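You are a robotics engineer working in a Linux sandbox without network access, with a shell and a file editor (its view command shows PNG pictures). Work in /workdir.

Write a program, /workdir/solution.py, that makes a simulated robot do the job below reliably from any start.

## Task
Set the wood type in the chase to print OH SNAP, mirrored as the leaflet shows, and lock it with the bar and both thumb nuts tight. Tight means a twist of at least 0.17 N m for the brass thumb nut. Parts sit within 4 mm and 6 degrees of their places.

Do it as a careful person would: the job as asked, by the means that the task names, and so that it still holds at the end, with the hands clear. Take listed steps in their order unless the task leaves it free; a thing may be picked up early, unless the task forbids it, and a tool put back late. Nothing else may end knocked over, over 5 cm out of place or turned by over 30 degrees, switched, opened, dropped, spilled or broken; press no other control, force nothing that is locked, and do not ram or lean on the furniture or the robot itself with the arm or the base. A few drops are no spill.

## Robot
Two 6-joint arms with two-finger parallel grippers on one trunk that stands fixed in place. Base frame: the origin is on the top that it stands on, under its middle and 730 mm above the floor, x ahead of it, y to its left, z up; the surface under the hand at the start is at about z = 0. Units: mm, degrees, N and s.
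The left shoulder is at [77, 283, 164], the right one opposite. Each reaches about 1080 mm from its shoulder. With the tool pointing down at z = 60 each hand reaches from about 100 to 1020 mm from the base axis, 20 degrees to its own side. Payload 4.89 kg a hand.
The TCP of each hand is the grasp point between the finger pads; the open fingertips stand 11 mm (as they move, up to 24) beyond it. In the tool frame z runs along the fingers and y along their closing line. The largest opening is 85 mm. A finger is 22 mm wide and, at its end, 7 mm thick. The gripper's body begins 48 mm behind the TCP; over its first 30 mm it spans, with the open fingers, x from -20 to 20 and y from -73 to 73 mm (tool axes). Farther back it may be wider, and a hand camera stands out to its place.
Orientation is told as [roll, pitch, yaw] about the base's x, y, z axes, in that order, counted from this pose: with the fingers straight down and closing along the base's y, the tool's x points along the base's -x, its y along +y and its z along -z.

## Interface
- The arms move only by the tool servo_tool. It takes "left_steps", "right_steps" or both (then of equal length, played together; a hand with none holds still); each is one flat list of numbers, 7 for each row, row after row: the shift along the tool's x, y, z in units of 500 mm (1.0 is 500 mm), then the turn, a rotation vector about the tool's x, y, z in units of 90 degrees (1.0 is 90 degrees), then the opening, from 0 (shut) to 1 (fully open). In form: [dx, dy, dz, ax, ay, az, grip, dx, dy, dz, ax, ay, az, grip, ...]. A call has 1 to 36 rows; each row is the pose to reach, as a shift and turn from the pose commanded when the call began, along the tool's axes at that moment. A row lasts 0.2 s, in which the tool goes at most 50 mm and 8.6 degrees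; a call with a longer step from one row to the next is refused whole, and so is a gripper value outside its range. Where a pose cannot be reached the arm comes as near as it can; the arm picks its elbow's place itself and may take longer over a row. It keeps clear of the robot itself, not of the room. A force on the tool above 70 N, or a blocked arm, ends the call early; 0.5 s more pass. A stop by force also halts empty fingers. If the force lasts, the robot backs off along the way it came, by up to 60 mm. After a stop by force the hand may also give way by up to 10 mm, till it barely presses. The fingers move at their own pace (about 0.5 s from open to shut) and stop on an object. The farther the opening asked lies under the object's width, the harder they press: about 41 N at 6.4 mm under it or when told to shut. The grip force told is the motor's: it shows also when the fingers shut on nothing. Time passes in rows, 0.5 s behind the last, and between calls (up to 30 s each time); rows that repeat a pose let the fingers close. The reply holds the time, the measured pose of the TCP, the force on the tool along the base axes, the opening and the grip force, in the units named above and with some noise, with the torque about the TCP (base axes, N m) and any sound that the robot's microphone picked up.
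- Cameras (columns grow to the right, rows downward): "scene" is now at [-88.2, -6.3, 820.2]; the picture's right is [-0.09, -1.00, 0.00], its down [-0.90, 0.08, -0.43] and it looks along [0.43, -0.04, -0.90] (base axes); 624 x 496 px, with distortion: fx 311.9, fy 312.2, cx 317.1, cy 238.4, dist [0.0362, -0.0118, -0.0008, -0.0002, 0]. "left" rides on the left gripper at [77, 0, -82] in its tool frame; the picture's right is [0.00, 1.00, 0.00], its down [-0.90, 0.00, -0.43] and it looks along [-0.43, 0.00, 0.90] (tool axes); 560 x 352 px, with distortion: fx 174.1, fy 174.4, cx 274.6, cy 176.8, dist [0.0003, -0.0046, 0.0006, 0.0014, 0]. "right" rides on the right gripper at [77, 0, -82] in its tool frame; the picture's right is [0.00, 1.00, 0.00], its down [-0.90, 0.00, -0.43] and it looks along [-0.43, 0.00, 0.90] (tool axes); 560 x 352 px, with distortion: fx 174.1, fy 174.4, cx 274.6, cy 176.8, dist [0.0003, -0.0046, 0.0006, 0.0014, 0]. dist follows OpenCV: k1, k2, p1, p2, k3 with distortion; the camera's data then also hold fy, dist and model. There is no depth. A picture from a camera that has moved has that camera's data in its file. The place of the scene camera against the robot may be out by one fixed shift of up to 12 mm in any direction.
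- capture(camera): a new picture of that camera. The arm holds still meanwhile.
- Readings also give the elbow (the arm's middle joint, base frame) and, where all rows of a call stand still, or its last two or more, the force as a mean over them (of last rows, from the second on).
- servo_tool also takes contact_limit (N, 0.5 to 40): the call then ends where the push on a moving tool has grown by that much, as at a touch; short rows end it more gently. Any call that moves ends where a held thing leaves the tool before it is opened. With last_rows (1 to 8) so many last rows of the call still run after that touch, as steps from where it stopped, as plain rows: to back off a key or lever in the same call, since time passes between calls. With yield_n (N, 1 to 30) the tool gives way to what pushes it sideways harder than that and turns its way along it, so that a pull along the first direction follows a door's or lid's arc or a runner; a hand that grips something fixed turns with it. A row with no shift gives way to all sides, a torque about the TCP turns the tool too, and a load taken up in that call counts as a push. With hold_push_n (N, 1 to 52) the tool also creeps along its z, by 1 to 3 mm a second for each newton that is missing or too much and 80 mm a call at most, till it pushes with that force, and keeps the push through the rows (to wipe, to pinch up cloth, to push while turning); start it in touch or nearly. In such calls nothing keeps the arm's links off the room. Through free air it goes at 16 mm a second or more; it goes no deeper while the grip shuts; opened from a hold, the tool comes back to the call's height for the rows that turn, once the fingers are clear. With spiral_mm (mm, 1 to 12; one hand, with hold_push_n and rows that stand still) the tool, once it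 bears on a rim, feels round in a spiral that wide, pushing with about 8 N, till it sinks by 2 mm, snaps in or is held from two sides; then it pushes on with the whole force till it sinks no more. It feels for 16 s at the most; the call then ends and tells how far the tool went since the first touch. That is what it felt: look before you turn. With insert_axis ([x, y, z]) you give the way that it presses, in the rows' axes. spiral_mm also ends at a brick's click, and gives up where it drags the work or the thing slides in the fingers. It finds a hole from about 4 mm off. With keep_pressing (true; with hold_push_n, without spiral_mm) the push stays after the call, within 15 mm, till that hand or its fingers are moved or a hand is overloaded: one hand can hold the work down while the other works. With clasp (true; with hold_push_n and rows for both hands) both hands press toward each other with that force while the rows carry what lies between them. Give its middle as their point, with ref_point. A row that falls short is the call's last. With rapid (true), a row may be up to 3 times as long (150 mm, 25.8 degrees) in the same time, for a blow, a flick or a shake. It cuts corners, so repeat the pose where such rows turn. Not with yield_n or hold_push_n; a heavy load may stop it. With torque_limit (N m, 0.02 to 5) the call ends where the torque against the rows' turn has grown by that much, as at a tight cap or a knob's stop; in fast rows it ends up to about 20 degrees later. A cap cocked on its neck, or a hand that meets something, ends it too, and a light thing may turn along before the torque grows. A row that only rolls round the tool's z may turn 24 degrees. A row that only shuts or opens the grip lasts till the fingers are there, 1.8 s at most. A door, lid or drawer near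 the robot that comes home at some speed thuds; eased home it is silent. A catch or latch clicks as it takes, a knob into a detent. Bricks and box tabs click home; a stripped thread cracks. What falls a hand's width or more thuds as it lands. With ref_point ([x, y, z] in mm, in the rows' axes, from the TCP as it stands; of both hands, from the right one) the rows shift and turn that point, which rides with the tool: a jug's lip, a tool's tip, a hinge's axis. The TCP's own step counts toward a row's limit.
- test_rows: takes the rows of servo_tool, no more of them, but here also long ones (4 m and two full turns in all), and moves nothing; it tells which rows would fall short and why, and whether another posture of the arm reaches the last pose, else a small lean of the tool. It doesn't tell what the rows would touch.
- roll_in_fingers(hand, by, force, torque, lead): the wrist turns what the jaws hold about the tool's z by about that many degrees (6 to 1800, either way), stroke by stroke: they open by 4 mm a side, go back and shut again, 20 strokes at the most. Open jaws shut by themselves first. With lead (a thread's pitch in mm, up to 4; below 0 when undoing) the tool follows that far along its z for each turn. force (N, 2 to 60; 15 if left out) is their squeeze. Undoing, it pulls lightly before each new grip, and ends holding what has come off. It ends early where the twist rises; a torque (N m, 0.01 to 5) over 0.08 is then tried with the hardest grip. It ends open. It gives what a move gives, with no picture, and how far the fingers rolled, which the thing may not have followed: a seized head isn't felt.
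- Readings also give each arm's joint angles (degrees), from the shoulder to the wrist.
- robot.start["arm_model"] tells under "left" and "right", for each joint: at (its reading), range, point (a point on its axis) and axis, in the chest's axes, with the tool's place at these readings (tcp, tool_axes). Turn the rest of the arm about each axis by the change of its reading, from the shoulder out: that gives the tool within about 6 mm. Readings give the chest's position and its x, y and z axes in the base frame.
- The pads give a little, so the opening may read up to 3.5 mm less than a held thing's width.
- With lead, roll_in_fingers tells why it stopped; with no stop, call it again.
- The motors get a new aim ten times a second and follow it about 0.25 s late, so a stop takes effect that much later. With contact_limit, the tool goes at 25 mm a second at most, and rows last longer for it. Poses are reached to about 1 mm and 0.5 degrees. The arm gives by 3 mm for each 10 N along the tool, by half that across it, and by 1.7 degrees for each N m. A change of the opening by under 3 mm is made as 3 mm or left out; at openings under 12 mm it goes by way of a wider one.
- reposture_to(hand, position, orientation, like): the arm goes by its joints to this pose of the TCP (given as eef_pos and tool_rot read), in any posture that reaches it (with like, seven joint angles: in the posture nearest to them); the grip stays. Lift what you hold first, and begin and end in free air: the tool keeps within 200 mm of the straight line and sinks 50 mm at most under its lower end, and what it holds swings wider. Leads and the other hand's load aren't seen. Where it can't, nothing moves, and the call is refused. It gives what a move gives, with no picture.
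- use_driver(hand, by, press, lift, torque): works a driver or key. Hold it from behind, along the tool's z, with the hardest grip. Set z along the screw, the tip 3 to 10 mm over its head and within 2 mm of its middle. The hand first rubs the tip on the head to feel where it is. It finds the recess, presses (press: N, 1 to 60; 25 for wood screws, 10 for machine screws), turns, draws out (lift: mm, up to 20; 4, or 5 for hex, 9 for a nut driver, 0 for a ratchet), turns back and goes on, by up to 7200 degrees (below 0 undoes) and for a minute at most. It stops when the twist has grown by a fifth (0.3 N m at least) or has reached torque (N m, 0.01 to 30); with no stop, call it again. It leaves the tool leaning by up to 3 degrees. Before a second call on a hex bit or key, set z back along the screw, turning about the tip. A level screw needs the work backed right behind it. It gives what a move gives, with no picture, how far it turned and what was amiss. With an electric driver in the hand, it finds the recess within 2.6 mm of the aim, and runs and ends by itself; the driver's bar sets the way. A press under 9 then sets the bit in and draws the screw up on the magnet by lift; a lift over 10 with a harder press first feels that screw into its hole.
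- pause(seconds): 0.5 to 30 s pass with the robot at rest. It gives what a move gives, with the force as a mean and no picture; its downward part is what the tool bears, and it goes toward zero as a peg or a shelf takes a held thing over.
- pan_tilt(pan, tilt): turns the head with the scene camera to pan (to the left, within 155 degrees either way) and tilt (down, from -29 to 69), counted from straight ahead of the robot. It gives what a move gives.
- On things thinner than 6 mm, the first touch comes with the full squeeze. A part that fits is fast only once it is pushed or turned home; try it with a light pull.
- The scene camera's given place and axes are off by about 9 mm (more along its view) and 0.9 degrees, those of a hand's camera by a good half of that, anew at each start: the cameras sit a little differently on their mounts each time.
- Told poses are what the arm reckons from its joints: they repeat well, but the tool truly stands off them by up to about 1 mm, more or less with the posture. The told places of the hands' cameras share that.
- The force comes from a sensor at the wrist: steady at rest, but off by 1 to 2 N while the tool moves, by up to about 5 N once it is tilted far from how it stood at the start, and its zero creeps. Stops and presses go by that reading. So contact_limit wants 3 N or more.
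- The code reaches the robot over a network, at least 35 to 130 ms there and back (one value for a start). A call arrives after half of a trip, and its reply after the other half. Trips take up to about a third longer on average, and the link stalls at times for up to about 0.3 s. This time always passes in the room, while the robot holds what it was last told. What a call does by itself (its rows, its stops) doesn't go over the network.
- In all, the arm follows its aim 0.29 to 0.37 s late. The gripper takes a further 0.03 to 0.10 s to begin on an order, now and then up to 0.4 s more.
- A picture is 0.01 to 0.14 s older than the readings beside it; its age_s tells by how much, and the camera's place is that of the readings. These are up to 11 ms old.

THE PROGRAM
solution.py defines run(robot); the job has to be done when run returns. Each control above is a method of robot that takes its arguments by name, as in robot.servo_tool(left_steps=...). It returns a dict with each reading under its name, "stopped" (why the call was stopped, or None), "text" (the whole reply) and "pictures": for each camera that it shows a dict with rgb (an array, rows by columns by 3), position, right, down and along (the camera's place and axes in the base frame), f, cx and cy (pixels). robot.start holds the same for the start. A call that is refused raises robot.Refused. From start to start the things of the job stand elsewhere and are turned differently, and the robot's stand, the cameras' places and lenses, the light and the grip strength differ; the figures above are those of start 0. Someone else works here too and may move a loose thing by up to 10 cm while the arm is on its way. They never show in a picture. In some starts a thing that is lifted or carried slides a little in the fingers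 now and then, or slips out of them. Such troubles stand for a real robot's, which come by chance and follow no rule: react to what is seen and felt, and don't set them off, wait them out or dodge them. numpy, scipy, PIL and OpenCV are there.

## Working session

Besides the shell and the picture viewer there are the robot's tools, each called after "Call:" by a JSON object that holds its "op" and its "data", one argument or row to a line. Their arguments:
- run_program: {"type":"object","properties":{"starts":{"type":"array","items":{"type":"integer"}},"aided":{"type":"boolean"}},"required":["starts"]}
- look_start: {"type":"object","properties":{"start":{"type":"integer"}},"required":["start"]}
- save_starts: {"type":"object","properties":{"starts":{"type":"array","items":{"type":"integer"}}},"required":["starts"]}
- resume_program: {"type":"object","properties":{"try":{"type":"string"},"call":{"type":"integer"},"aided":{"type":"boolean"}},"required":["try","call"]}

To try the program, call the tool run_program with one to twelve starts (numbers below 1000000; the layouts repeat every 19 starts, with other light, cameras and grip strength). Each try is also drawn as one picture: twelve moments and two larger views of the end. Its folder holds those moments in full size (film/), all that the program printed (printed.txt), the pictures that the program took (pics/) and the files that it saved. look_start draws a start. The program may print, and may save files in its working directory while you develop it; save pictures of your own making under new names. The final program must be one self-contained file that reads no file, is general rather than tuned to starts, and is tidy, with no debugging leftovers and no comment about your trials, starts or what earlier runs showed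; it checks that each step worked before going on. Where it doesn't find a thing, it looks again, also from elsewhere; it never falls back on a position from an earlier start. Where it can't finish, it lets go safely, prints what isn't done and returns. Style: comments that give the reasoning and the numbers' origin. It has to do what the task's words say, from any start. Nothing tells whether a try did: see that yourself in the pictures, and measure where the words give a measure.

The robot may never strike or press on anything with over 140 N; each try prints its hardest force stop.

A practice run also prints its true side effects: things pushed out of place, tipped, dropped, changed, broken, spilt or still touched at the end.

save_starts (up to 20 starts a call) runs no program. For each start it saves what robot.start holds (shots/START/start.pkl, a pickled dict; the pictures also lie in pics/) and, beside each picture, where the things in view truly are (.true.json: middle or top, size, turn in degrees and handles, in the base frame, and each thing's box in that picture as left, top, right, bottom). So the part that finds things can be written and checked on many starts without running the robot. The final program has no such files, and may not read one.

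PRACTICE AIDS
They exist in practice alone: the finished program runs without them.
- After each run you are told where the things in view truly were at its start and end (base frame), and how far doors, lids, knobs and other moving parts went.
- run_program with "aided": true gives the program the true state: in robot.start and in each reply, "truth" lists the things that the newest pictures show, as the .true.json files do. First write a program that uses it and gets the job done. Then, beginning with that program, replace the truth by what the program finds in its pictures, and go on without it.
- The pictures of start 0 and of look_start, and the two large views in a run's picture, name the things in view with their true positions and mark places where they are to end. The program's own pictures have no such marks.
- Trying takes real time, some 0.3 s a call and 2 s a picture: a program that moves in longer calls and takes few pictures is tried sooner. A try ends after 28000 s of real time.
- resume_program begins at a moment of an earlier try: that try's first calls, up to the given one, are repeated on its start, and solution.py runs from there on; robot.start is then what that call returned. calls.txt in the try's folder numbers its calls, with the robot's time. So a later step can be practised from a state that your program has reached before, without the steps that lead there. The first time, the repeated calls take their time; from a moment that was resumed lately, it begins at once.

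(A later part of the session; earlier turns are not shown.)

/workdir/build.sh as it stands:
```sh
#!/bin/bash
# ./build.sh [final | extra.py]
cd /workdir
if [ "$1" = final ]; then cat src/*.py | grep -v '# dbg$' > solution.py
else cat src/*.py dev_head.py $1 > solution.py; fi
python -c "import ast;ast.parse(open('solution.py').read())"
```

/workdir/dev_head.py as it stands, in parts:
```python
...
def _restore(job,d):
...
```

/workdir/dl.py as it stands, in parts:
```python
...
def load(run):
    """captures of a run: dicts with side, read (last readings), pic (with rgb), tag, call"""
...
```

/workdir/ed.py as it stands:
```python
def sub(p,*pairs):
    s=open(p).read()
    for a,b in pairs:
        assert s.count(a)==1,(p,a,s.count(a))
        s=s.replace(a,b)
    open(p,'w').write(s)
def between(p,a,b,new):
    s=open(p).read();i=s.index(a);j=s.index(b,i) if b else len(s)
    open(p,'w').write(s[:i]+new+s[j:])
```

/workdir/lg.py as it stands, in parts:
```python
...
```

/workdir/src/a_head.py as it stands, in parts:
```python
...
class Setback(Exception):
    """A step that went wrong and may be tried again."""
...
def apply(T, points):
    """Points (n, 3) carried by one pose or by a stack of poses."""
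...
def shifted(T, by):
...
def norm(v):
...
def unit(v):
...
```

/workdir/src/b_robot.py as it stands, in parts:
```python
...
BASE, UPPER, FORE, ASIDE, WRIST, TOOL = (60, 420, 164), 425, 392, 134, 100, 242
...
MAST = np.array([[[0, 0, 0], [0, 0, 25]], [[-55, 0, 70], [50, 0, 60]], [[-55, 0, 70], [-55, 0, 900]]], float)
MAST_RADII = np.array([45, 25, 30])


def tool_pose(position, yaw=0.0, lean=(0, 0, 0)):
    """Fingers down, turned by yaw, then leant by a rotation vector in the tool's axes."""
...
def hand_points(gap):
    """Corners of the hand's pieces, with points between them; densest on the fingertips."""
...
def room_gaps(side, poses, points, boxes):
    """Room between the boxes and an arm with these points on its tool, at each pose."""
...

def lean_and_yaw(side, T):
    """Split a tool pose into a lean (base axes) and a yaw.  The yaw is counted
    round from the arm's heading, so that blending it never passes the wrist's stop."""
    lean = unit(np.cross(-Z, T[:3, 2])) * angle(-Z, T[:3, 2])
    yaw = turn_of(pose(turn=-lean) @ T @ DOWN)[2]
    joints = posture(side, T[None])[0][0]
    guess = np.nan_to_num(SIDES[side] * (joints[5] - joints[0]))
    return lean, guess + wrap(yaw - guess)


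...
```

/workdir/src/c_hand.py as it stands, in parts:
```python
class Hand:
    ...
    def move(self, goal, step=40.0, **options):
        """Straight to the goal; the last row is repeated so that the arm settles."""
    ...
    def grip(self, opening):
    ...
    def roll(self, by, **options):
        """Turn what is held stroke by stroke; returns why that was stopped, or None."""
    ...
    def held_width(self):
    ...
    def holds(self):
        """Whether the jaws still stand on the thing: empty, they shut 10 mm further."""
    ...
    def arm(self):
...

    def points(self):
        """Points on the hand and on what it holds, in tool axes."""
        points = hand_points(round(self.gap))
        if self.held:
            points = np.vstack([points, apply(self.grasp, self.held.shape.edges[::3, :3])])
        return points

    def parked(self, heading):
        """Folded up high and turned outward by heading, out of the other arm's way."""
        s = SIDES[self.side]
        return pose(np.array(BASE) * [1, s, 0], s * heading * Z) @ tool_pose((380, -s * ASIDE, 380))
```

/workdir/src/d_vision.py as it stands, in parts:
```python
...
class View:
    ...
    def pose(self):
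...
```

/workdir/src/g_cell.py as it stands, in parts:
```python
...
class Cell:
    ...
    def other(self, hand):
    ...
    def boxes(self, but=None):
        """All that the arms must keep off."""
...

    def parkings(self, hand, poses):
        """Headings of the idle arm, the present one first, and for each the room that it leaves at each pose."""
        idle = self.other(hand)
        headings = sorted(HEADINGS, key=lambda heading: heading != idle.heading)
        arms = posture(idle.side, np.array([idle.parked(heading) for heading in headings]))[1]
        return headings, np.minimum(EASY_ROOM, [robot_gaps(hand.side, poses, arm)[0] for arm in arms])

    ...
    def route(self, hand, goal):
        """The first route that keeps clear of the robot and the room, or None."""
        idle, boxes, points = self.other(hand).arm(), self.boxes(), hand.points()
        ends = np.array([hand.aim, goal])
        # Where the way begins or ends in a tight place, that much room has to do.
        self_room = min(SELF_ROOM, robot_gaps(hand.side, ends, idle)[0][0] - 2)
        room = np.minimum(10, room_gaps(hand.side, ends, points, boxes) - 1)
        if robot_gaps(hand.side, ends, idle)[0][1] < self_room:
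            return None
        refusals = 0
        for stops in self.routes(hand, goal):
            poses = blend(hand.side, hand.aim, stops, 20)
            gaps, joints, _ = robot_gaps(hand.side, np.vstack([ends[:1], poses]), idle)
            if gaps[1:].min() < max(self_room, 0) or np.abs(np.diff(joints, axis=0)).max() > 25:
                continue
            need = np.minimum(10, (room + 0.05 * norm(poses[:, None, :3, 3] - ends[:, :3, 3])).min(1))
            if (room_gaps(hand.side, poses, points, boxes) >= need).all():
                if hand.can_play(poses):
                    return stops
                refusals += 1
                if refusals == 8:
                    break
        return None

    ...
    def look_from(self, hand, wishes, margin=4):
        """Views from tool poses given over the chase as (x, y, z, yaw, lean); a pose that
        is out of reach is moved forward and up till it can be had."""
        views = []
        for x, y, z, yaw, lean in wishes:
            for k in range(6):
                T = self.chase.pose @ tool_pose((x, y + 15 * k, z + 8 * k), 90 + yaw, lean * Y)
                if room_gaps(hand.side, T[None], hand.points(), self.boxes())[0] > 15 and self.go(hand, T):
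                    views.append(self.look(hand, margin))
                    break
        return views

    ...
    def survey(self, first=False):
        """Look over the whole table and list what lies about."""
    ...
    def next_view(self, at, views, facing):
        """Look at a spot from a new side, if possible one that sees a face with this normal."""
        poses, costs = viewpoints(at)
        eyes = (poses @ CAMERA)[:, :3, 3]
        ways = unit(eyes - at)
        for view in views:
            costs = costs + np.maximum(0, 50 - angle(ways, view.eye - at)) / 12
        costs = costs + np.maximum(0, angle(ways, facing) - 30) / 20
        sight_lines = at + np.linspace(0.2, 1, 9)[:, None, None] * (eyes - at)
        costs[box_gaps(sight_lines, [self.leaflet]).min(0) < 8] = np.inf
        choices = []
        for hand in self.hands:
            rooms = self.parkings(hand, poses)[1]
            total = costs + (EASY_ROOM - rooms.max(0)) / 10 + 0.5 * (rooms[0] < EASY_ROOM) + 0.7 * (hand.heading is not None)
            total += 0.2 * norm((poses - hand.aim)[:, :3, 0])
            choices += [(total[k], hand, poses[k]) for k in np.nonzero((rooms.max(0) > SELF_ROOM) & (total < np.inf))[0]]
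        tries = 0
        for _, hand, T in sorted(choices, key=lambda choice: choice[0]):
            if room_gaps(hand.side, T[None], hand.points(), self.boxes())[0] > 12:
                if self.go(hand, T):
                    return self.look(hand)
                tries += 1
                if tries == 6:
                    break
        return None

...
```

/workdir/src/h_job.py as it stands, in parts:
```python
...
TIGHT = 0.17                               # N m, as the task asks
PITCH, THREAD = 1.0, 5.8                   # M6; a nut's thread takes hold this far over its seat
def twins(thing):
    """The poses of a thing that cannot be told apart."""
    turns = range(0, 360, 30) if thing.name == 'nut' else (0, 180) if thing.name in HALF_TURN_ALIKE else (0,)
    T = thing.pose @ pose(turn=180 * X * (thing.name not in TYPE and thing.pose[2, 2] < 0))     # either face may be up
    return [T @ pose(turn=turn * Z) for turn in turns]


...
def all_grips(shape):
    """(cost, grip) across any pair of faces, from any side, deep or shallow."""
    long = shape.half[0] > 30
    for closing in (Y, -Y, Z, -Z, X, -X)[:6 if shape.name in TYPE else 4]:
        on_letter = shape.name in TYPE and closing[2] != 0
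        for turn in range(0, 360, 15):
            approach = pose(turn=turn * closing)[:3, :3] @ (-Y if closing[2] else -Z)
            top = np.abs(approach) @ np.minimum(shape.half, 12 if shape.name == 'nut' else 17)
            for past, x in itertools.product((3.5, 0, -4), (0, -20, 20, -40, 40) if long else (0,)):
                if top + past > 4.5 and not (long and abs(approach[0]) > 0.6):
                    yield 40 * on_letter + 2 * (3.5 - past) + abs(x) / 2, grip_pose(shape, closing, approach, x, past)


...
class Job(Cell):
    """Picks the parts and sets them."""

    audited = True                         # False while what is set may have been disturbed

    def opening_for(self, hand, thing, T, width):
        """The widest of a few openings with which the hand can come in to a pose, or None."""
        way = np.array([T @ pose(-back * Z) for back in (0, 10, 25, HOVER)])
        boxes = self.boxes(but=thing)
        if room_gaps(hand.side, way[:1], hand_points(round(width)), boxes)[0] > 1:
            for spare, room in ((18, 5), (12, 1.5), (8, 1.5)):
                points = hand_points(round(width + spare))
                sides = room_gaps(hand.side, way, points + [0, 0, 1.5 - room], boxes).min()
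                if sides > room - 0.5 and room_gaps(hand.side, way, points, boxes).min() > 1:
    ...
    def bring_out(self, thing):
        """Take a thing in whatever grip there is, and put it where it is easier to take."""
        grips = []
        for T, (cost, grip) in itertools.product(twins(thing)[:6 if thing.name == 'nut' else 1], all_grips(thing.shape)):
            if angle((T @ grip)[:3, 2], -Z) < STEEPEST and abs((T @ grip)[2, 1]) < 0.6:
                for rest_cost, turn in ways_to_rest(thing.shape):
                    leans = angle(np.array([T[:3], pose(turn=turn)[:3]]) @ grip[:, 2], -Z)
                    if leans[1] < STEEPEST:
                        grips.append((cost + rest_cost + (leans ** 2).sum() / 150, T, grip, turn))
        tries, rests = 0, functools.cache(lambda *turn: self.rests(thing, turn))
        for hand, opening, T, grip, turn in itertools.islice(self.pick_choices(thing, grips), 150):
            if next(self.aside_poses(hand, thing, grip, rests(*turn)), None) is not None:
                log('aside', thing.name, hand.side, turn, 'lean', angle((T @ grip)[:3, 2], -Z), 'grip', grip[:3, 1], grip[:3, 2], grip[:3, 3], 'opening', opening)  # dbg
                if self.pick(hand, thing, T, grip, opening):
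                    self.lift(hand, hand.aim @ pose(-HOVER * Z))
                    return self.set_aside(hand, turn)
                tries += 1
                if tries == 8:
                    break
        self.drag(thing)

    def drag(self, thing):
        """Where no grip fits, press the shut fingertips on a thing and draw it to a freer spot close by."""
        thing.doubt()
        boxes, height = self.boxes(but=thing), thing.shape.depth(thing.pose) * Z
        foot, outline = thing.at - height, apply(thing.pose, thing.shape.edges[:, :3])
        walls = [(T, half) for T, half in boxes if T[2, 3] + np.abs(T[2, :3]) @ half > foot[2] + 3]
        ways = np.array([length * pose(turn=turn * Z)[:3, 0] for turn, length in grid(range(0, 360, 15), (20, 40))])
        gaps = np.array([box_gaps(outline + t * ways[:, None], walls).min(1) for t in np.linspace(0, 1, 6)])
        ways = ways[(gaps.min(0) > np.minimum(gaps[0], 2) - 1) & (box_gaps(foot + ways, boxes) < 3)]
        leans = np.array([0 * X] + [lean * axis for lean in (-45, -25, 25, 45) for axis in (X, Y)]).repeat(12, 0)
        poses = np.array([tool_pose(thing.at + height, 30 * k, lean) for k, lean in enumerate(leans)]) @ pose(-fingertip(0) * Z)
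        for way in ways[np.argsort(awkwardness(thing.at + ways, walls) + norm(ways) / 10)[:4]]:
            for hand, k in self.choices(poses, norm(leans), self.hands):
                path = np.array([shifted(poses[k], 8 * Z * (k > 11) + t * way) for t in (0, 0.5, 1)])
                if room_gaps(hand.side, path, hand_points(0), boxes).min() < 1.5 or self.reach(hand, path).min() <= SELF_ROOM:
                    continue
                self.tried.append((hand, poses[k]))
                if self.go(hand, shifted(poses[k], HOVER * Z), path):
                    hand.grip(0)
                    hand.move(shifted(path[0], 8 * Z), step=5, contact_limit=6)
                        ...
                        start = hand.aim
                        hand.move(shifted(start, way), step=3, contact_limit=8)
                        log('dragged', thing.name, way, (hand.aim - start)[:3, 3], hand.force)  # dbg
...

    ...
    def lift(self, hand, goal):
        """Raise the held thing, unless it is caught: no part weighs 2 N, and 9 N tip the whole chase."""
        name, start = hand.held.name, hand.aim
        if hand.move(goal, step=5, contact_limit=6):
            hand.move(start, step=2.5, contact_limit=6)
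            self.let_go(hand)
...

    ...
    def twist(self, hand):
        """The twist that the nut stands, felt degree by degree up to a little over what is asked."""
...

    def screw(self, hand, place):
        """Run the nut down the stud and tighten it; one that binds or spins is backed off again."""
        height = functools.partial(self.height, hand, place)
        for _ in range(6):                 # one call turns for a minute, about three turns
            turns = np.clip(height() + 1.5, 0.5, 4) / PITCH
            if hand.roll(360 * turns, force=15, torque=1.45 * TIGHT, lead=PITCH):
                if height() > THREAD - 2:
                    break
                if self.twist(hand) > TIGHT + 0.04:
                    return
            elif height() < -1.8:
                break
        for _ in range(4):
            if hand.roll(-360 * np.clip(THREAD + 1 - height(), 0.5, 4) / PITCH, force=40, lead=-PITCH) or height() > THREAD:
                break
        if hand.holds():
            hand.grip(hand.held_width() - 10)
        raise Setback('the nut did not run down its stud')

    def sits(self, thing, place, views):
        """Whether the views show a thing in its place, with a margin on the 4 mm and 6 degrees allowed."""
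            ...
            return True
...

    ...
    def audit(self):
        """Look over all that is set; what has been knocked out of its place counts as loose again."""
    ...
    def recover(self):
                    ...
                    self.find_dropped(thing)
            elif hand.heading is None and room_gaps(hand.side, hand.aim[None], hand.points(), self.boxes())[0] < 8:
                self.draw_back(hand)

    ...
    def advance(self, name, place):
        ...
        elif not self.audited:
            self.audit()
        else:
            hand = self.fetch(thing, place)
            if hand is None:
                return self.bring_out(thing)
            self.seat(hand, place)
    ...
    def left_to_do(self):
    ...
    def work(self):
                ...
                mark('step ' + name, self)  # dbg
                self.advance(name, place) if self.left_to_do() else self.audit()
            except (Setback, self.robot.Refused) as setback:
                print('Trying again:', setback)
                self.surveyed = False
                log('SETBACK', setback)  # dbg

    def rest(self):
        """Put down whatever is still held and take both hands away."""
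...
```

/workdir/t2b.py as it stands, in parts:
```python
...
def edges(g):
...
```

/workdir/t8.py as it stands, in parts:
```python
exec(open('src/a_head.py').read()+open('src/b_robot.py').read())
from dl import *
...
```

```bash
cd /workdir; python - <<'E'
from ed import *
sub('src/b_robot.py',("""MAST_RADII = np.array([45, 25, 30])
""","""MAST_RADII = np.array([45, 25, 30])
# Columns (x, y, radius) that a load must keep out of: an arm's foot overhangs the table, and the mast.
COLUMNS = np.array([[*BASE[:2], 105], [BASE[0], -BASE[1], 105], [0, 0, 50]])
"""),
("def lean_and_yaw(",'''def column_gaps(points):
    """How far a set of points (..., n, 3) keeps from each of the columns."""
    return (norm(points[..., None, :2] - COLUMNS[:, :2]) - COLUMNS[:, 2]).min(-2)


def lean_and_yaw('''))
between('src/c_hand.py',"    def points(self):","    def parked(",'''    def load(self):
        """Points on what is held, in tool axes."""
        return apply(self.grasp, self.held.shape.edges[::3, :3])

''')
sub('src/g_cell.py',
("    def parkings(",'''    def room(self, hand, poses):
        """Room round an arm and its load at each pose."""
        points = hand_points(round(hand.gap))
        if not hand.held:
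            return room_gaps(hand.side, poses, points, self.boxes())
        return np.minimum(room_gaps(hand.side, poses, np.vstack([points, hand.load()]), self.boxes()),
                          column_gaps(apply(poses, hand.load())).min(1))

    def parkings('''),
("""        idle, boxes, points = self.other(hand).arm(), self.boxes(), hand.points()
        ends = np.array([hand.aim, goal])
""","""        idle, ends = self.other(hand).arm(), np.array([hand.aim, goal])
"""),
("room_gaps(hand.side, ends, points, boxes) - 1","self.room(hand, ends) - 1"),
("(room_gaps(hand.side, poses, points, boxes) >= need)","(self.room(hand, poses) >= need)"),
("room_gaps(hand.side, T[None], hand.points(), self.boxes())[0] > 15","self.room(hand, T[None])[0] > 15"),
("room_gaps(hand.side, T[None], hand.points(), self.boxes())[0] > 12","self.room(hand, T[None])[0] > 12"))
f='src/h_job.py'
sub(f,("room_gaps(hand.side, hand.aim[None], hand.points(), self.boxes())[0] < 8","self.room(hand, hand.aim[None])[0] < 8"),
("""        if hand.move(goal, step=5, contact_limit=6):
            hand.move(start""","""        away = unit((start[:3, 3] - COLUMNS) * [1, 1, 0]).T @ np.maximum(0, 15 - column_gaps(apply(start, hand.load())))
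        stops = [shifted(start, away + 6 * Z)] * int(away.any()) + [shifted(goal, away)]
        if any(hand.move(stop, step=5, contact_limit=6) for stop in stops):
            hand.move(start"""),
("""        \"\"\"Raise the held thing, unless it is caught: no part weighs 2 N, and 9 N tip the whole chase.\"\"\"
""","""        \"\"\"Raise the held thing, first drawing it out from under an arm's foot.  One that is caught
        is put back: no part weighs 2 N, and 9 N tip the whole chase.\"\"\"
"""),
("""    audited = True                         # False while what is set may have been disturbed
""","""    audited = True                         # False while what is set may have been disturbed
    setbacks = 0                           # in a row
"""),
("""            self.audit()
        else:
            hand = self.fetch""","""            self.audit()
        elif self.setbacks % 4 == 3:       # perhaps it only lies badly
            self.drag(thing)
        else:
            hand = self.fetch"""),
("""if self.left_to_do() else self.audit()
""","""if self.left_to_do() else self.audit()
                self.setbacks = 0
"""),
("""                self.surveyed = False
""","""                self.surveyed, self.setbacks = False, self.setbacks + 1
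"""))
between(f,"    def screw(","    def sits(",'''    def screw(self, hand, place):
        """Run the nut down the stud and tighten it; one that binds or spins is backed off again."""
        height = functools.partial(self.height, hand, place)
        for _ in range(6):                 # six turns are needed, and one call gives three at most
            stopped = hand.roll(360 * np.clip(height() + 1.5, 1, 4) / PITCH, force=15, torque=1.45 * TIGHT, lead=PITCH)
            # The hand sinks faster than the nut; fingertips that rubbed on the bar would feign a twist.
            hand.move(shifted(hand.aim, max(0, -height()) * Z))
            if stopped and height() > THREAD - 2:
                break
            if stopped and self.twist(hand) > TIGHT + 0.04:
                return
        for _ in range(4):
            if hand.roll(-1440, force=40, lead=-PITCH) or height() > THREAD + 1:
                break
        if hand.holds():
            hand.grip(hand.held_width() - 10)
        raise Setback('the nut did not run down its stud')

''')
E
cat > mkres.py <<'E'
import sys,pickle
# mkres.py RUN CALL : writes x4.py that restores the job's state at that mark and goes on
import numpy as np
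d=pickle.loads(pickle.load(open('/workdir/runs/%s/states.pkl'%sys.argv[1],'rb'))[int(sys.argv[2])])
def plain(x):
    if isinstance(x,dict): return {k:plain(v) for k,v in x.items()}
    if isinstance(x,(list,tuple)): return [plain(v) for v in x]
    return x.tolist() if hasattr(x,'tolist') else x
open('/workdir/x4.py','w').write('''_STATE=%r
def _resume(robot):
    job=Job(robot);_restore(job,_STATE)
    job.wake=lambda:None;survey=job.survey;job.survey=lambda first=False:first or survey()
    try: job.work()
    except (Trouble,Setback) as e: print('Stopped',e)
    job.rest()
'''%plain(d))
E
python mkres.py 012_start14 522 && ./build.sh x4.py && timeout 200 python t35.py 100 106 | cut -c1-150
```

```text
100 ok calls 437 t 720 cpu 14 {'snow': 'PPP', '!': 'PPP'} set()
101 ok calls 589 t 970 cpu 22 {'H': 'PPP', 'snow': 'PPP', 'N': 'PPP', '!': 'PPP', 'bar': '<drag><drag><drag>PP', 'nut': 'PPP'} set()
102 ok calls 297 t 470 cpu 3 {} set()
103 ok calls 509 t 839 cpu 18 {'ging': 'PPP', 'O': 'PPP', 'A': 'PPP', 'P': 'PPP', '!': 'PPP'} set()
104 ok calls 316 t 507 cpu 7 {'nut': 'PPP'} set()
105 ok calls 395 t 613 cpu 7 {'ging': 'xPP', 'P': 'PPP'} set()
```

Call:
{"op": "resume_program", "data": {
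  "try": "012_start14",
  "call": 522,
  "aided": true
}}

```text
start 14: the program ran to its end; ended at 1522 s after 145 calls; force stops 0; side effects: none; picture: runs/016_start14/film.png
truly, at the start (base frame, mm): gingerbread man block middle [279.0, -395.0, 23.0], turned -112.0 degrees; letter o block middle [282.0, 391.0, 13.0], turned 112.0 degrees; letter h block middle [447.0, -378.0, 23.0], turned 121.0 degrees; snowflake block middle [179.0, 101.0, 18.0], turned 95.0 degrees; letter s block middle [384.0, -185.0, 23.0], turned -164.0 degrees; letter n block middle [170.0, 314.0, 12.0], turned 20.0 degrees; letter a block middle [389.0, 262.0, 23.0], turned -1.0 degrees; letter p block middle [159.0, 23.0, 12.0], turned -159.0 degrees; exclamation mark block middle [385.0, 145.0, 23.0], turned -34.0 degrees; line spacer middle [351.0, 358.0, 17.0], turned -91.0 degrees; locking bar middle [202.0, -132.0, 17.0], turned -113.0 degrees; brass thumb nut middle [474.0, -166.0, 16.0], turned 162.0 degrees; brass thumb nut middle [514.0, -297.0, 5.0], turned -67.0 degrees; wood type greeting leaflet middle [612.0, -9.0, 133.0], turned -89.0 degrees; letter e block middle [345.0, -280.0, 23.0], turned -83.0 degrees; printing chase middle [370.0, -30.0, 27.0], turned -90.0 degrees
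truly, at the end (base frame, mm): gingerbread man block middle [400.0, -74.0, 33.0], turned -90.0 degrees; letter o block middle [401.0, -46.0, 33.0], turned -90.0 degrees; letter h block middle [400.0, -20.0, 33.0], turned -90.0 degrees; snowflake block middle [400.0, 9.0, 33.0], turned 90.0 degrees; letter s block middle [348.0, -78.0, 33.0], turned -90.0 degrees; letter n block middle [348.0, -53.0, 33.0], turned -90.0 degrees; letter a block middle [348.0, -26.0, 33.0], turned -89.0 degrees; letter p block middle [348.0, 1.0, 33.0], turned -90.0 degrees; exclamation mark block middle [348.0, 21.0, 33.0], turned -90.0 degrees; line spacer middle [374.0, -31.0, 27.0], turned 90.0 degrees; locking bar middle [319.0, -31.0, 27.0], turned 90.0 degrees; brass thumb nut middle [319.0, -117.0, 38.0], turned 159.0 degrees; brass thumb nut middle [319.0, 55.0, 38.0], turned -177.0 degrees; wooden stamp middle [290.0, 720.0, 11.0], turned -82.0 degrees; white tray middle [230.0, -630.0, 14.0], turned -90.0 degrees; box leaflet middle [519.0, 880.0, 133.0], turned -90.0 degrees
Trying again: the nut was not gripped
```

```bash
cd /workdir; python lg.py 016_start14 | grep -v CHECK | cut -c1-190 | head -50
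```

```text
[0] == step nut cpu 1
[7] dragged nut [ 34.64 -20. 0. ] [ 5.9 -3.4 0.92] [ 2. -0.3 4.3]
[10] == step nut cpu 6
[10] aside nut right [0. 0. 0.] lean 28.16 grip [-0. -1. -0.] [ 0.5 0. -0.87] [-14.08 0. 24.38] opening 36.00
[15] hover right nut [ 355. -118. 26.] tilt 3 sure 0 score 57 lead 0 share 0.82 match 1.00 | nut d [-0.3 -1.2 -0.5] tilt 180
[18] gripped 9.90 24.00 [ 1.3 -0.4 3. ]
[19] SETBACK the nut was not gripped
[21] == step nut cpu 8
[28] dragged nut [ 34.64 -20. 0. ] [ 33.2 -18.7 1.12] [0.7 0. 2.7]
[31] == step nut cpu 13
[31] aside nut right [0. 0. 0.] lean 3.33 grip [-0. -1. -0.] [ 0. 0. -1.] [ 0. 0. 20.65] opening 36.00
[36] hover right nut [ 382. -130. 27.] tilt 3 sure 0 score 66 lead 0 share 0.71 match 1.00 | nut d [-0.1 -0.9 -0.5] tilt 180
[39] gripped 23.70 24.00 [0.8 0.7 1.3]
[41] in hand nut share [0.75 0.75] shift [-0.14 0.01 -0.14] turn [ 0. -0.18 0. ] grip [ 0.03 0.01 22.67]
[45] put aside [0. 0. 0.] [ 454.7 -369. 39.6] [-0.6 0.5 5.1]
[48] == step nut cpu 15
[54] chase 0.68 [ 0.53 -0.11 -0.06] -0.09
[54] == step nut cpu 16
[61] dragged nut [40. 0. 0.] [39.8 0.07 0.36] [-1.3 0.6 5.6]
[66] == step nut cpu 20
[72] inspect 2 nut [ 455. -369. 16.] tilt 0 sure 1 score 64 lead 47 share 0.70 match 1.00 | nut d [-1.1 -0.3 -0. ] tilt 180
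[77] hover right nut [ 455. -368. 16.] tilt 0 sure 1 score 70 lead 0 share 0.56 match 1.00 | nut d [-1.3 -0.7 -0.1] tilt 180
[80] gripped 23.20 24.00 [0.6 1.6 1.3]
[84] in hand nut share [0.79 0.79] shift [-0.03 0.01 -0.28] turn [ 0. -0.08 0. ] grip [ 0.35 -0.01 21.66]
[86] in hand nut share [0.83 0.83] shift [ 0.03 0.02 -0.06] turn [ 0. -0.12 0. ] grip [ 0.42 -0.04 21.6 ]
[86] chase 0.89 [-0.4 0.5 0.02] -0.06
[88] down nut (0, 0) met True height 6.13 low 4.30 [ 0.6 0.6 -1.4] spare [0. 0. 0.] home [0. 0. 0.]
[89] roll 1440.00 930.00 None [ 320.4 -115.3 63.1] 34.40
[91] roll 1440.00 900.00 None [ 320.3 -114.9 60.6] 34.40
[93] roll 836.81 316.00 the twist at the wrist rose to the torque asked for [ 319.7 -114.7 59.4] 34.40
[97] twist 1 0.26
[100] == step nut cpu 20
[108] inspect 2 nut [ 554. -296. 5.] tilt 0 sure 1 score 60 lead 52 share 0.89 match 1.00 | nut d [-0.6 -0.6 0. ] tilt 0
[113] hover right nut [ 554. -296. 5.] tilt 0 sure 1 score 65 lead 0 share 0.81 match 1.00 | nut d [-0.7 -0.6 -0. ] tilt 0
[116] gripped 22.00 24.00 [ 0.4 -0.1 1.2]
[121] in hand nut share [0.71 0.71] shift [-0.27 0.01 -0.28] turn [ 0. -0.3 0. ] grip [-0.09 0.01 21.29]
[123] in hand nut share [0.82 0.82] shift [ 0.18 0.02 -0.2 ] turn [-0. -0.28 -0. ] grip [-0.37 0.03 21.09]
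[123] chase 0.88 [ 1.01 -1.67 0.01] -0.35
[125] down nut (0, 0) met True height 5.73 low 4.30 [ 0.5 1.2 -1.6] spare [0. 0. 0.] home [0. 0. 0.]
[126] roll 1440.00 1090.00 None [320.5 57.3 63.1] 34.40
[128] roll 1440.00 900.00 None [319.8 56.5 59.7] 34.40
[130] roll 589.55 361.00 the twist at the wrist rose to the torque asked for [319.3 56.5 58.1] 34.40
[134] twist 1 0.25
[137] == step nut cpu 21
[143] chase 0.78 [-0.04 -1.3 -0.03] 0.55
```

```bash
cd /workdir && python - <<'E'
from ed import *
f='src/h_job.py'
sub(f,("            top = np.abs(approach) @ np.minimum(shape.half, 12 if shape.name == 'nut' else 17)\n",
"""            top = np.abs(approach) @ np.minimum(shape.half, 17)         # how much of it lies before its middle
            if shape.name == 'nut':        # being round, it meets the pads only on a line through its middle
                top = 12 if closing[2] else 5 * abs(approach[2])
"""),
("range(0, 360, 30) if thing.name == 'nut'","range(0, 360, 10) if thing.name == 'nut'"),
("twins(thing)[:6 if thing.name == 'nut' else 1]","twins(thing)[:18 if thing.name == 'nut' else 1:2]"),
("step=3, contact_limit=8)","step=3, contact_limit=10)"))
E
./build.sh; timeout 100 python t36.py 56 60 | cut -c1-120
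```

```text
56 ok nut [94.  4. 12.] [0. 1. 0.] cpu 5 <survey>PP set()
57 ok nut [-52.  -6.  28.] [0. 0. 1.] cpu 1 <survey>PP set()
58 ok nut [-83. -29.  12.] [-0.5  0.8 -0. ] cpu 12 <survey><drag>PP set()
59 ok nut [ 47. -59.  17.] [0. 0. 1.] cpu 2 <survey>PP set()
```

Call:
{"op": "run_program", "data": {
  "starts": [196,198,203,205,206,207,208,192],
  "aided": true
}}

```text
start 196: the program ran to its end; ended at 1218 s after 602 calls; force stops 0; side effects: none; picture: runs/017_start196/film.png
truly, at the start (base frame, mm): gingerbread man block middle [183.0, -74.0, 23.0], turned 76.0 degrees; letter o block middle [260.0, 312.0, 23.0], turned 136.0 degrees; letter h block middle [350.0, -330.0, 23.0], turned 40.0 degrees; letter s block middle [276.0, -186.0, 23.0], turned -109.0 degrees; letter n block middle [125.0, 19.0, 17.0], turned -93.0 degrees; letter a block middle [467.0, 331.0, 17.0], turned -105.0 degrees; letter p block middle [119.0, -34.0, 12.0], turned 8.0 degrees; exclamation mark block middle [352.0, -127.0, 23.0], turned 5.0 degrees; line spacer middle [366.0, 329.0, 17.0], turned -33.0 degrees; locking bar middle [48.0, 225.0, 6.0], turned -83.0 degrees; brass thumb nut middle [420.0, -86.0, 16.0], turned 56.0 degrees; brass thumb nut middle [416.0, -266.0, 16.0], turned -54.0 degrees; wood type greeting leaflet middle [565.0, 40.0, 133.0], turned -89.0 degrees; printing chase middle [320.0, 20.0, 27.0], turned -90.0 degrees; blue project board middle [295.0, 20.0, 6.0], turned -90.0 degrees
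truly, at the end (base frame, mm): gingerbread man block middle [351.0, -24.0, 33.0], turned -90.0 degrees; letter o block middle [351.0, 4.0, 33.0], turned -90.0 degrees; letter h block middle [351.0, 30.0, 33.0], turned -90.0 degrees; snowflake block middle [351.0, 60.0, 33.0], turned 90.0 degrees; letter s block middle [299.0, -27.0, 33.0], turned 90.0 degrees; letter n block middle [299.0, -3.0, 33.0], turned -90.0 degrees; letter a block middle [299.0, 24.0, 33.0], turned -90.0 degrees; letter p block middle [299.0, 50.0, 33.0], turned -90.0 degrees; exclamation mark block middle [298.0, 70.0, 33.0], turned -90.0 degrees; line spacer middle [325.0, 19.0, 27.0], turned -90.0 degrees; locking bar middle [269.0, 19.0, 27.0], turned -90.0 degrees; brass thumb nut middle [269.0, 105.0, 38.0], turned 104.0 degrees; brass thumb nut middle [270.0, -67.0, 38.0], turned -170.0 degrees
Trying again: the N is not where it was

start 198: the program ran to its end; ended at 1342 s after 646 calls; force stops 0; side effects: none; picture: runs/017_start198/film.png
truly, at the start (base frame, mm): gingerbread man block middle [225.0, -299.0, 23.0], turned 48.0 degrees; letter o block middle [356.0, 248.0, 23.0], turned 118.0 degrees; letter h block middle [334.0, -464.0, 23.0], turned 92.0 degrees; snowflake block middle [172.0, 240.0, 18.0], turned -64.0 degrees; letter s block middle [448.0, -262.0, 23.0], turned -156.0 degrees; letter n block middle [180.0, 126.0, 19.0], turned -30.0 degrees; letter a block middle [411.0, 299.0, 23.0], turned -135.0 degrees; letter p block middle [161.0, -141.0, 12.0], turned -147.0 degrees; exclamation mark block middle [372.0, 82.0, 23.0], turned 55.0 degrees; line spacer middle [302.0, 323.0, 15.0], turned 92.0 degrees; locking bar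 middle [240.0, -80.0, 17.0], turned -92.0 degrees; brass thumb nut middle [402.0, -263.0, 16.0], turned 115.0 degrees; brass thumb nut middle [413.0, -417.0, 16.0], turned -177.0 degrees; wood type greeting leaflet middle [610.0, -80.0, 133.0], turned -90.0 degrees; printing chase middle [370.0, -80.0, 27.0], turned -90.0 degrees; blue project board middle [345.0, -80.0, 6.0], turned -90.0 degrees
truly, at the end (base frame, mm): gingerbread man block middle [401.0, -124.0, 33.0], turned -90.0 degrees; letter o block middle [400.0, -95.0, 33.0], turned 90.0 degrees; letter h block middle [400.0, -69.0, 33.0], turned -90.0 degrees; snowflake block middle [400.0, -39.0, 33.0], turned -89.0 degrees; letter s block middle [348.0, -128.0, 33.0], turned 91.0 degrees; letter n block middle [348.0, -102.0, 33.0], turned -89.0 degrees; letter a block middle [348.0, -75.0, 33.0], turned -89.0 degrees; letter p block middle [347.0, -50.0, 33.0], turned -90.0 degrees; exclamation mark block middle [347.0, -30.0, 33.0], turned -89.0 degrees; line spacer middle [374.0, -81.0, 27.0], turned 91.0 degrees; locking bar middle [319.0, -81.0, 27.0], turned -90.0 degrees; brass thumb nut middle [320.0, -167.0, 38.0], turned -22.0 degrees; brass thumb nut middle [318.0, 5.0, 38.0], turned 140.0 degrees; box leaflet middle [519.0, 830.0, 133.0], turned -90.0 degrees; letter e block middle [345.0, -330.0, 23.0], turned -83.0 degrees; white tray middle [230.0, -680.0, 14.0], turned -90.0 degrees
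Trying again: the gingerbread man slipped out

start 203: the program ran to its end; ended at 1009 s after 476 calls; force stops 0; side effects: none; picture: runs/017_start203/film.png
truly, at the start (base frame, mm): gingerbread man block middle [207.0, -262.0, 23.0], turned -164.0 degrees; letter o block middle [489.0, 231.0, 23.0], turned -48.0 degrees; letter h block middle [477.0, -419.0, 23.0], turned 114.0 degrees; snowflake block middle [151.0, 115.0, 12.0], turned -10.0 degrees; letter s block middle [375.0, -229.0, 23.0], turned 157.0 degrees; letter n block middle [180.0, 234.0, 19.0], turned -100.0 degrees; letter a block middle [349.0, 220.0, 23.0], turned 21.0 degrees; letter p block middle [170.0, -84.0, 17.0], turned -73.0 degrees; exclamation mark block middle [392.0, 78.0, 23.0], turned 145.0 degrees; line spacer middle [359.0, 293.0, 17.0], turned 172.0 degrees; locking bar middle [240.0, -80.0, 17.0], turned -92.0 degrees; brass thumb nut middle [474.0, -141.0, 16.0], turned -177.0 degrees; brass thumb nut middle [301.0, -382.0, 16.0], turned 127.0 degrees; wood type greeting leaflet middle [610.0, -80.0, 133.0], turned -90.0 degrees; printing chase middle [370.0, -80.0, 27.0], turned -90.0 degrees; letter e block middle [345.0, -330.0, 23.0], turned -83.0 degrees
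truly, at the end (base frame, mm): gingerbread man block middle [400.0, -124.0, 33.0], turned -90.0 degrees; letter o block middle [400.0, -95.0, 33.0], turned -90.0 degrees; letter h block middle [400.0, -69.0, 33.0], turned -90.0 degrees; snowflake block middle [400.0, -40.0, 33.0], turned -90.0 degrees; letter s block middle [348.0, -127.0, 33.0], turned -90.0 degrees; letter n block middle [348.0, -103.0, 33.0], turned 91.0 degrees; letter a block middle [348.0, -76.0, 33.0], turned -90.0 degrees; letter p block middle [347.0, -50.0, 33.0], turned -90.0 degrees; exclamation mark block middle [348.0, -30.0, 33.0], turned -90.0 degrees; line spacer middle [374.0, -81.0, 27.0], turned 90.0 degrees; locking bar middle [319.0, -81.0, 27.0], turned 90.0 degrees; brass thumb nut middle [319.0, -167.0, 38.0], turned -122.0 degrees; brass thumb nut middle [318.0, 5.0, 38.0], turned -130.0 degrees; box leaflet middle [519.0, 830.0, 133.0], turned -90.0 degrees; letter e block middle [345.0, -330.0, 23.0], turned -83.0 degrees; white tray middle [230.0, -680.0, 14.0], turned -90.0 degrees

start 205: the program ran to its end; ended at 1347 s after 620 calls; force stops 0; side effects: none; picture: runs/017_start205/film.png
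truly, at the start (base frame, mm): gingerbread man block middle [234.0, -258.0, 23.0], turned 83.0 degrees; letter o block middle [384.0, 228.0, 23.0], turned 147.0 degrees; letter h block middle [439.0, -374.0, 23.0], turned -56.0 degrees; snowflake block middle [169.0, 27.0, 17.0], turned 106.0 degrees; letter s block middle [400.0, -182.0, 23.0], turned 108.0 degrees; letter n block middle [162.0, -141.0, 12.0], turned 21.0 degrees; letter a block middle [509.0, 256.0, 19.0], turned 97.0 degrees; letter p block middle [212.0, -103.0, 23.0], turned -20.0 degrees; exclamation mark block middle [468.0, -130.0, 23.0], turned -20.0 degrees; line spacer middle [407.0, 346.0, 17.0], turned -8.0 degrees; locking bar middle [208.0, 155.0, 17.0], turned 168.0 degrees; brass thumb nut middle [470.0, -192.0, 16.0], turned 140.0 degrees; brass thumb nut middle [299.0, -306.0, 16.0], turned 84.0 degrees; wood type greeting leaflet middle [612.0, -18.0, 133.0], turned -91.0 degrees; letter e block middle [345.0, -280.0, 23.0], turned -83.0 degrees; printing chase middle [370.0, -30.0, 27.0], turned -90.0 degrees
truly, at the end (base frame, mm): gingerbread man block middle [400.0, -74.0, 33.0], turned -90.0 degrees; letter o block middle [400.0, -45.0, 33.0], turned 90.0 degrees; letter h block middle [400.0, -19.0, 33.0], turned 90.0 degrees; snowflake block middle [400.0, 10.0, 33.0], turned 90.0 degrees; letter s block middle [348.0, -77.0, 33.0], turned -90.0 degrees; letter n block middle [348.0, -53.0, 33.0], turned -90.0 degrees; letter a block middle [348.0, -26.0, 33.0], turned -90.0 degrees; letter p block middle [348.0, 0.0, 33.0], turned -90.0 degrees; exclamation mark block middle [348.0, 20.0, 33.0], turned -90.0 degrees; line spacer middle [374.0, -31.0, 27.0],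 turned -90.0 degrees; locking bar middle [319.0, -30.0, 27.0], turned -90.0 degrees; brass thumb nut middle [318.0, -116.0, 38.0], turned 1.0 degrees; brass thumb nut middle [319.0, 56.0, 38.0], turned -4.0 degrees; white tray middle [230.0, -630.0, 14.0], turned -90.0 degrees; box leaflet middle [519.0, 880.0, 133.0], turned -90.0 degrees

start 206: the program ran to its end; ended at 1252 s after 583 calls; force stops 0; side effects: none; picture: runs/017_start206/film.png
truly, at the start (base frame, mm): letter o block middle [378.0, 255.0, 23.0], turned 117.0 degrees; letter h block middle [407.0, -417.0, 23.0], turned 97.0 degrees; snowflake block middle [169.0, -23.0, 12.0], turned -175.0 degrees; letter s block middle [314.0, -278.0, 23.0], turned -127.0 degrees; letter n block middle [166.0, 234.0, 13.0], turned 111.0 degrees; letter a block middle [293.0, 300.0, 23.0], turned -75.0 degrees; letter p block middle [158.0, -273.0, 12.0], turned -2.0 degrees; exclamation mark block middle [483.0, -43.0, 23.0], turned 42.0 degrees; line spacer middle [354.0, 161.0, 17.0], turned 72.0 degrees; locking bar middle [240.0, -80.0, 17.0], turned -92.0 degrees; brass thumb nut middle [464.0, -251.0, 16.0], turned -179.0 degrees; brass thumb nut middle [301.0, -422.0, 16.0], turned -167.0 degrees; wood type greeting leaflet middle [610.0, -80.0, 133.0], turned -90.0 degrees; printing chase middle [370.0, -80.0, 27.0], turned -90.0 degrees; letter e block middle [345.0, -330.0, 23.0], turned -83.0 degrees; blue project board middle [345.0, -80.0, 6.0], turned -90.0 degrees
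truly, at the end (base frame, mm): gingerbread man block middle [400.0, -123.0, 33.0], turned -90.0 degrees; letter o block middle [400.0, -95.0, 33.0], turned 90.0 degrees; letter h block middle [399.0, -69.0, 33.0], turned -90.0 degrees; snowflake block middle [399.0, -40.0, 33.0], turned 90.0 degrees; letter s block middle [348.0, -127.0, 33.0], turned 91.0 degrees; letter n block middle [347.0, -103.0, 33.0], turned 90.0 degrees; letter a block middle [347.0, -76.0, 33.0], turned -90.0 degrees; letter p block middle [347.0, -50.0, 33.0], turned -90.0 degrees; exclamation mark block middle [347.0, -29.0, 33.0], turned -90.0 degrees; line spacer middle [373.0, -80.0, 27.0], turned 90.0 degrees; locking bar middle [318.0, -81.0, 27.0], turned 90.0 degrees; brass thumb nut middle [318.0, 5.0, 38.0], turned -53.0 degrees; brass thumb nut middle [319.0, -167.0, 38.0], turned 87.0 degrees; box leaflet middle [518.0, 830.0, 133.0], turned -90.0 degrees; letter e block middle [345.0, -330.0, 23.0], turned -83.0 degrees; white tray middle [230.0, -680.0, 14.0], turned -90.0 degrees
truly, parts that move: window handle turns from 0 (shut) to 90 (open) degrees: 0 at the start, 0 to 0 on the way, 0 at the end
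Trying again: the nut slipped out

start 207: the program ran to its end; ended at 1110 s after 520 calls; force stops 0; side effects: none; picture: runs/017_start207/film.png
truly, at the start (base frame, mm): gingerbread man block middle [217.0, -341.0, 23.0], turned 173.0 degrees; letter o block middle [300.0, 224.0, 23.0], turned 132.0 degrees; letter h block middle [453.0, -381.0, 23.0], turned -109.0 degrees; snowflake block middle [163.0, -15.0, 12.0], turned 70.0 degrees; letter s block middle [374.0, -227.0, 23.0], turned -133.0 degrees; letter n block middle [229.0, 287.0, 23.0], turned 81.0 degrees; letter a block middle [368.0, 255.0, 23.0], turned -85.0 degrees; letter p block middle [233.0, -417.0, 23.0], turned -159.0 degrees; exclamation mark block middle [369.0, 132.0, 23.0], turned 137.0 degrees; line spacer middle [350.0, 321.0, 13.0], turned 173.0 degrees; locking bar middle [155.0, -253.0, 14.0], turned -8.0 degrees; brass thumb nut middle [486.0, -264.0, 16.0], turned 9.0 degrees; brass thumb nut middle [439.0, -436.0, 16.0], turned -65.0 degrees; wood type greeting leaflet middle [612.0, -83.0, 133.0], turned -90.0 degrees; letter e block middle [345.0, -330.0, 23.0], turned -83.0 degrees; printing chase middle [370.0, -80.0, 27.0], turned -90.0 degrees
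truly, at the end (base frame, mm): gingerbread man block middle [401.0, -123.0, 33.0], turned -90.0 degrees; letter o block middle [401.0, -95.0, 33.0], turned 91.0 degrees; letter h block middle [401.0, -69.0, 33.0], turned 90.0 degrees; snowflake block middle [401.0, -39.0, 33.0], turned 90.0 degrees; letter s block middle [349.0, -127.0, 33.0], turned 90.0 degrees; letter n block middle [349.0, -102.0, 33.0], turned -90.0 degrees; letter a block middle [349.0, -75.0, 33.0], turned -90.0 degrees; letter p block middle [349.0, -50.0, 33.0], turned -90.0 degrees; exclamation mark block middle [349.0, -29.0, 33.0], turned -90.0 degrees; line spacer middle [375.0, -80.0, 27.0], turned 90.0 degrees; locking bar middle [320.0, -81.0, 27.0], turned -90.0 degrees; brass thumb nut middle [320.0, -166.0, 38.0], turned -133.0 degrees; brass thumb nut middle [320.0, 6.0, 38.0], turned -166.0 degrees; box leaflet middle [518.0, 830.0, 133.0], turned -90.0 degrees; letter e block middle [345.0, -330.0, 23.0], turned -83.0 degrees; white tray middle [230.0, -680.0, 14.0], turned -90.0 degrees

start 208: the program ran to its end; ended at 1369 s after 667 calls; force stops 0; side effects: none; picture: runs/017_start208/film.png
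truly, at the start (base frame, mm): gingerbread man block middle [205.0, -324.0, 23.0], turned 32.0 degrees; letter o block middle [355.0, 309.0, 23.0], turned 124.0 degrees; letter h block middle [427.0, -364.0, 23.0], turned -121.0 degrees; snowflake block middle [192.0, 152.0, 23.0], turned -154.0 degrees; letter s block middle [359.0, -286.0, 23.0], turned 70.0 degrees; letter n block middle [209.0, 99.0, 23.0], turned -171.0 degrees; letter a block middle [375.0, 229.0, 23.0], turned -125.0 degrees; letter p block middle [180.0, -52.0, 19.0], turned -95.0 degrees; exclamation mark block middle [317.0, 118.0, 23.0], turned 141.0 degrees; line spacer middle [473.0, 224.0, 17.0], turned 39.0 degrees; locking bar middle [240.0, -80.0, 17.0], turned -92.0 degrees; brass thumb nut middle [435.0, -233.0, 16.0], turned 170.0 degrees; brass thumb nut middle [334.0, -469.0, 16.0], turned 126.0 degrees; letter e block middle [345.0, -330.0, 23.0], turned -83.0 degrees; wood type greeting leaflet middle [610.0, -80.0, 133.0], turned -90.0 degrees
truly, at the end (base frame, mm): gingerbread man block middle [401.0, -124.0, 33.0], turned -90.0 degrees; letter o block middle [401.0, -95.0, 33.0], turned 90.0 degrees; letter h block middle [401.0, -69.0, 33.0], turned 90.0 degrees; snowflake block middle [401.0, -40.0, 33.0], turned 90.0 degrees; letter s block middle [349.0, -127.0, 33.0], turned -90.0 degrees; letter n block middle [349.0, -102.0, 33.0], turned -90.0 degrees; letter a block middle [349.0, -76.0, 33.0], turned -89.0 degrees; letter p block middle [349.0, -50.0, 33.0], turned -89.0 degrees; exclamation mark block middle [349.0, -30.0, 33.0], turned -90.0 degrees; line spacer middle [375.0, -81.0, 27.0], turned -90.0 degrees; locking bar middle [319.0, -81.0,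 27.0], turned -90.0 degrees; brass thumb nut middle [320.0, -167.0, 38.0], turned 18.0 degrees; brass thumb nut middle [319.0, 5.0, 38.0], turned -2.0 degrees; box leaflet middle [518.0, 830.0, 133.0], turned -90.0 degrees; letter e block middle [345.0, -330.0, 23.0], turned -83.0 degrees; white tray middle [230.0, -680.0, 14.0], turned -90.0 degrees
Trying again: the N is not where it was
Trying again: the P is not where it was

start 192: the program ran to its end; ended at 1930 s after 989 calls; force stops 0; side effects: none; picture: runs/017_start192/film.png
truly, at the start (base frame, mm): gingerbread man block middle [191.0, -101.0, 23.0], turned 113.0 degrees; letter o block middle [485.0, 347.0, 23.0], turned 69.0 degrees; letter h block middle [404.0, -398.0, 13.0], turned 115.0 degrees; snowflake block middle [167.0, 284.0, 17.0], turned 92.0 degrees; letter s block middle [476.0, -84.0, 23.0], turned 156.0 degrees; letter a block middle [327.0, 257.0, 23.0], turned 105.0 degrees; letter p block middle [157.0, -292.0, 12.0], turned 12.0 degrees; exclamation mark block middle [476.0, -14.0, 23.0], turned -148.0 degrees; line spacer middle [412.0, 406.0, 17.0], turned -78.0 degrees; locking bar middle [163.0, 58.0, 6.0], turned -87.0 degrees; brass thumb nut middle [467.0, -204.0, 16.0], turned -36.0 degrees; brass thumb nut middle [320.0, -361.0, 16.0], turned -6.0 degrees; wood type greeting leaflet middle [610.0, 20.0, 133.0], turned -90.0 degrees; printing chase middle [370.0, 20.0, 27.0], turned -90.0 degrees; letter e block middle [345.0, -230.0, 23.0], turned -83.0 degrees; letter t block middle [260.0, 265.0, 23.0], turned -96.0 degrees
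truly, at the end (base frame, mm): gingerbread man block middle [402.0, -24.0, 33.0], turned -90.0 degrees; letter o block middle [402.0, 4.0, 33.0], turned 90.0 degrees; letter h block middle [402.0, 30.0, 33.0], turned 90.0 degrees; snowflake block middle [401.0, 59.0, 33.0], turned 90.0 degrees; letter s block middle [349.0, -28.0, 33.0], turned -90.0 degrees; letter n block middle [349.0, -3.0, 33.0], turned 90.0 degrees; letter a block middle [349.0, 24.0, 33.0], turned -90.0 degrees; letter p block middle [349.0, 49.0, 33.0], turned -90.0 degrees; exclamation mark block middle [349.0, 69.0, 33.0], turned -90.0 degrees; line spacer middle [375.0, 19.0, 27.0], turned -90.0 degrees; locking bar middle [320.0, 19.0, 27.0], turned -90.0 degrees; brass thumb nut middle [320.0, 105.0, 38.0], turned -150.0 degrees; brass thumb nut middle [321.0, -67.0, 38.0], turned -106.0 degrees; white tray middle [230.0, -580.0, 14.0], turned -90.0 degrees
Trying again: the spacer slipped out
Trying again: the bar does not sit in its place
```

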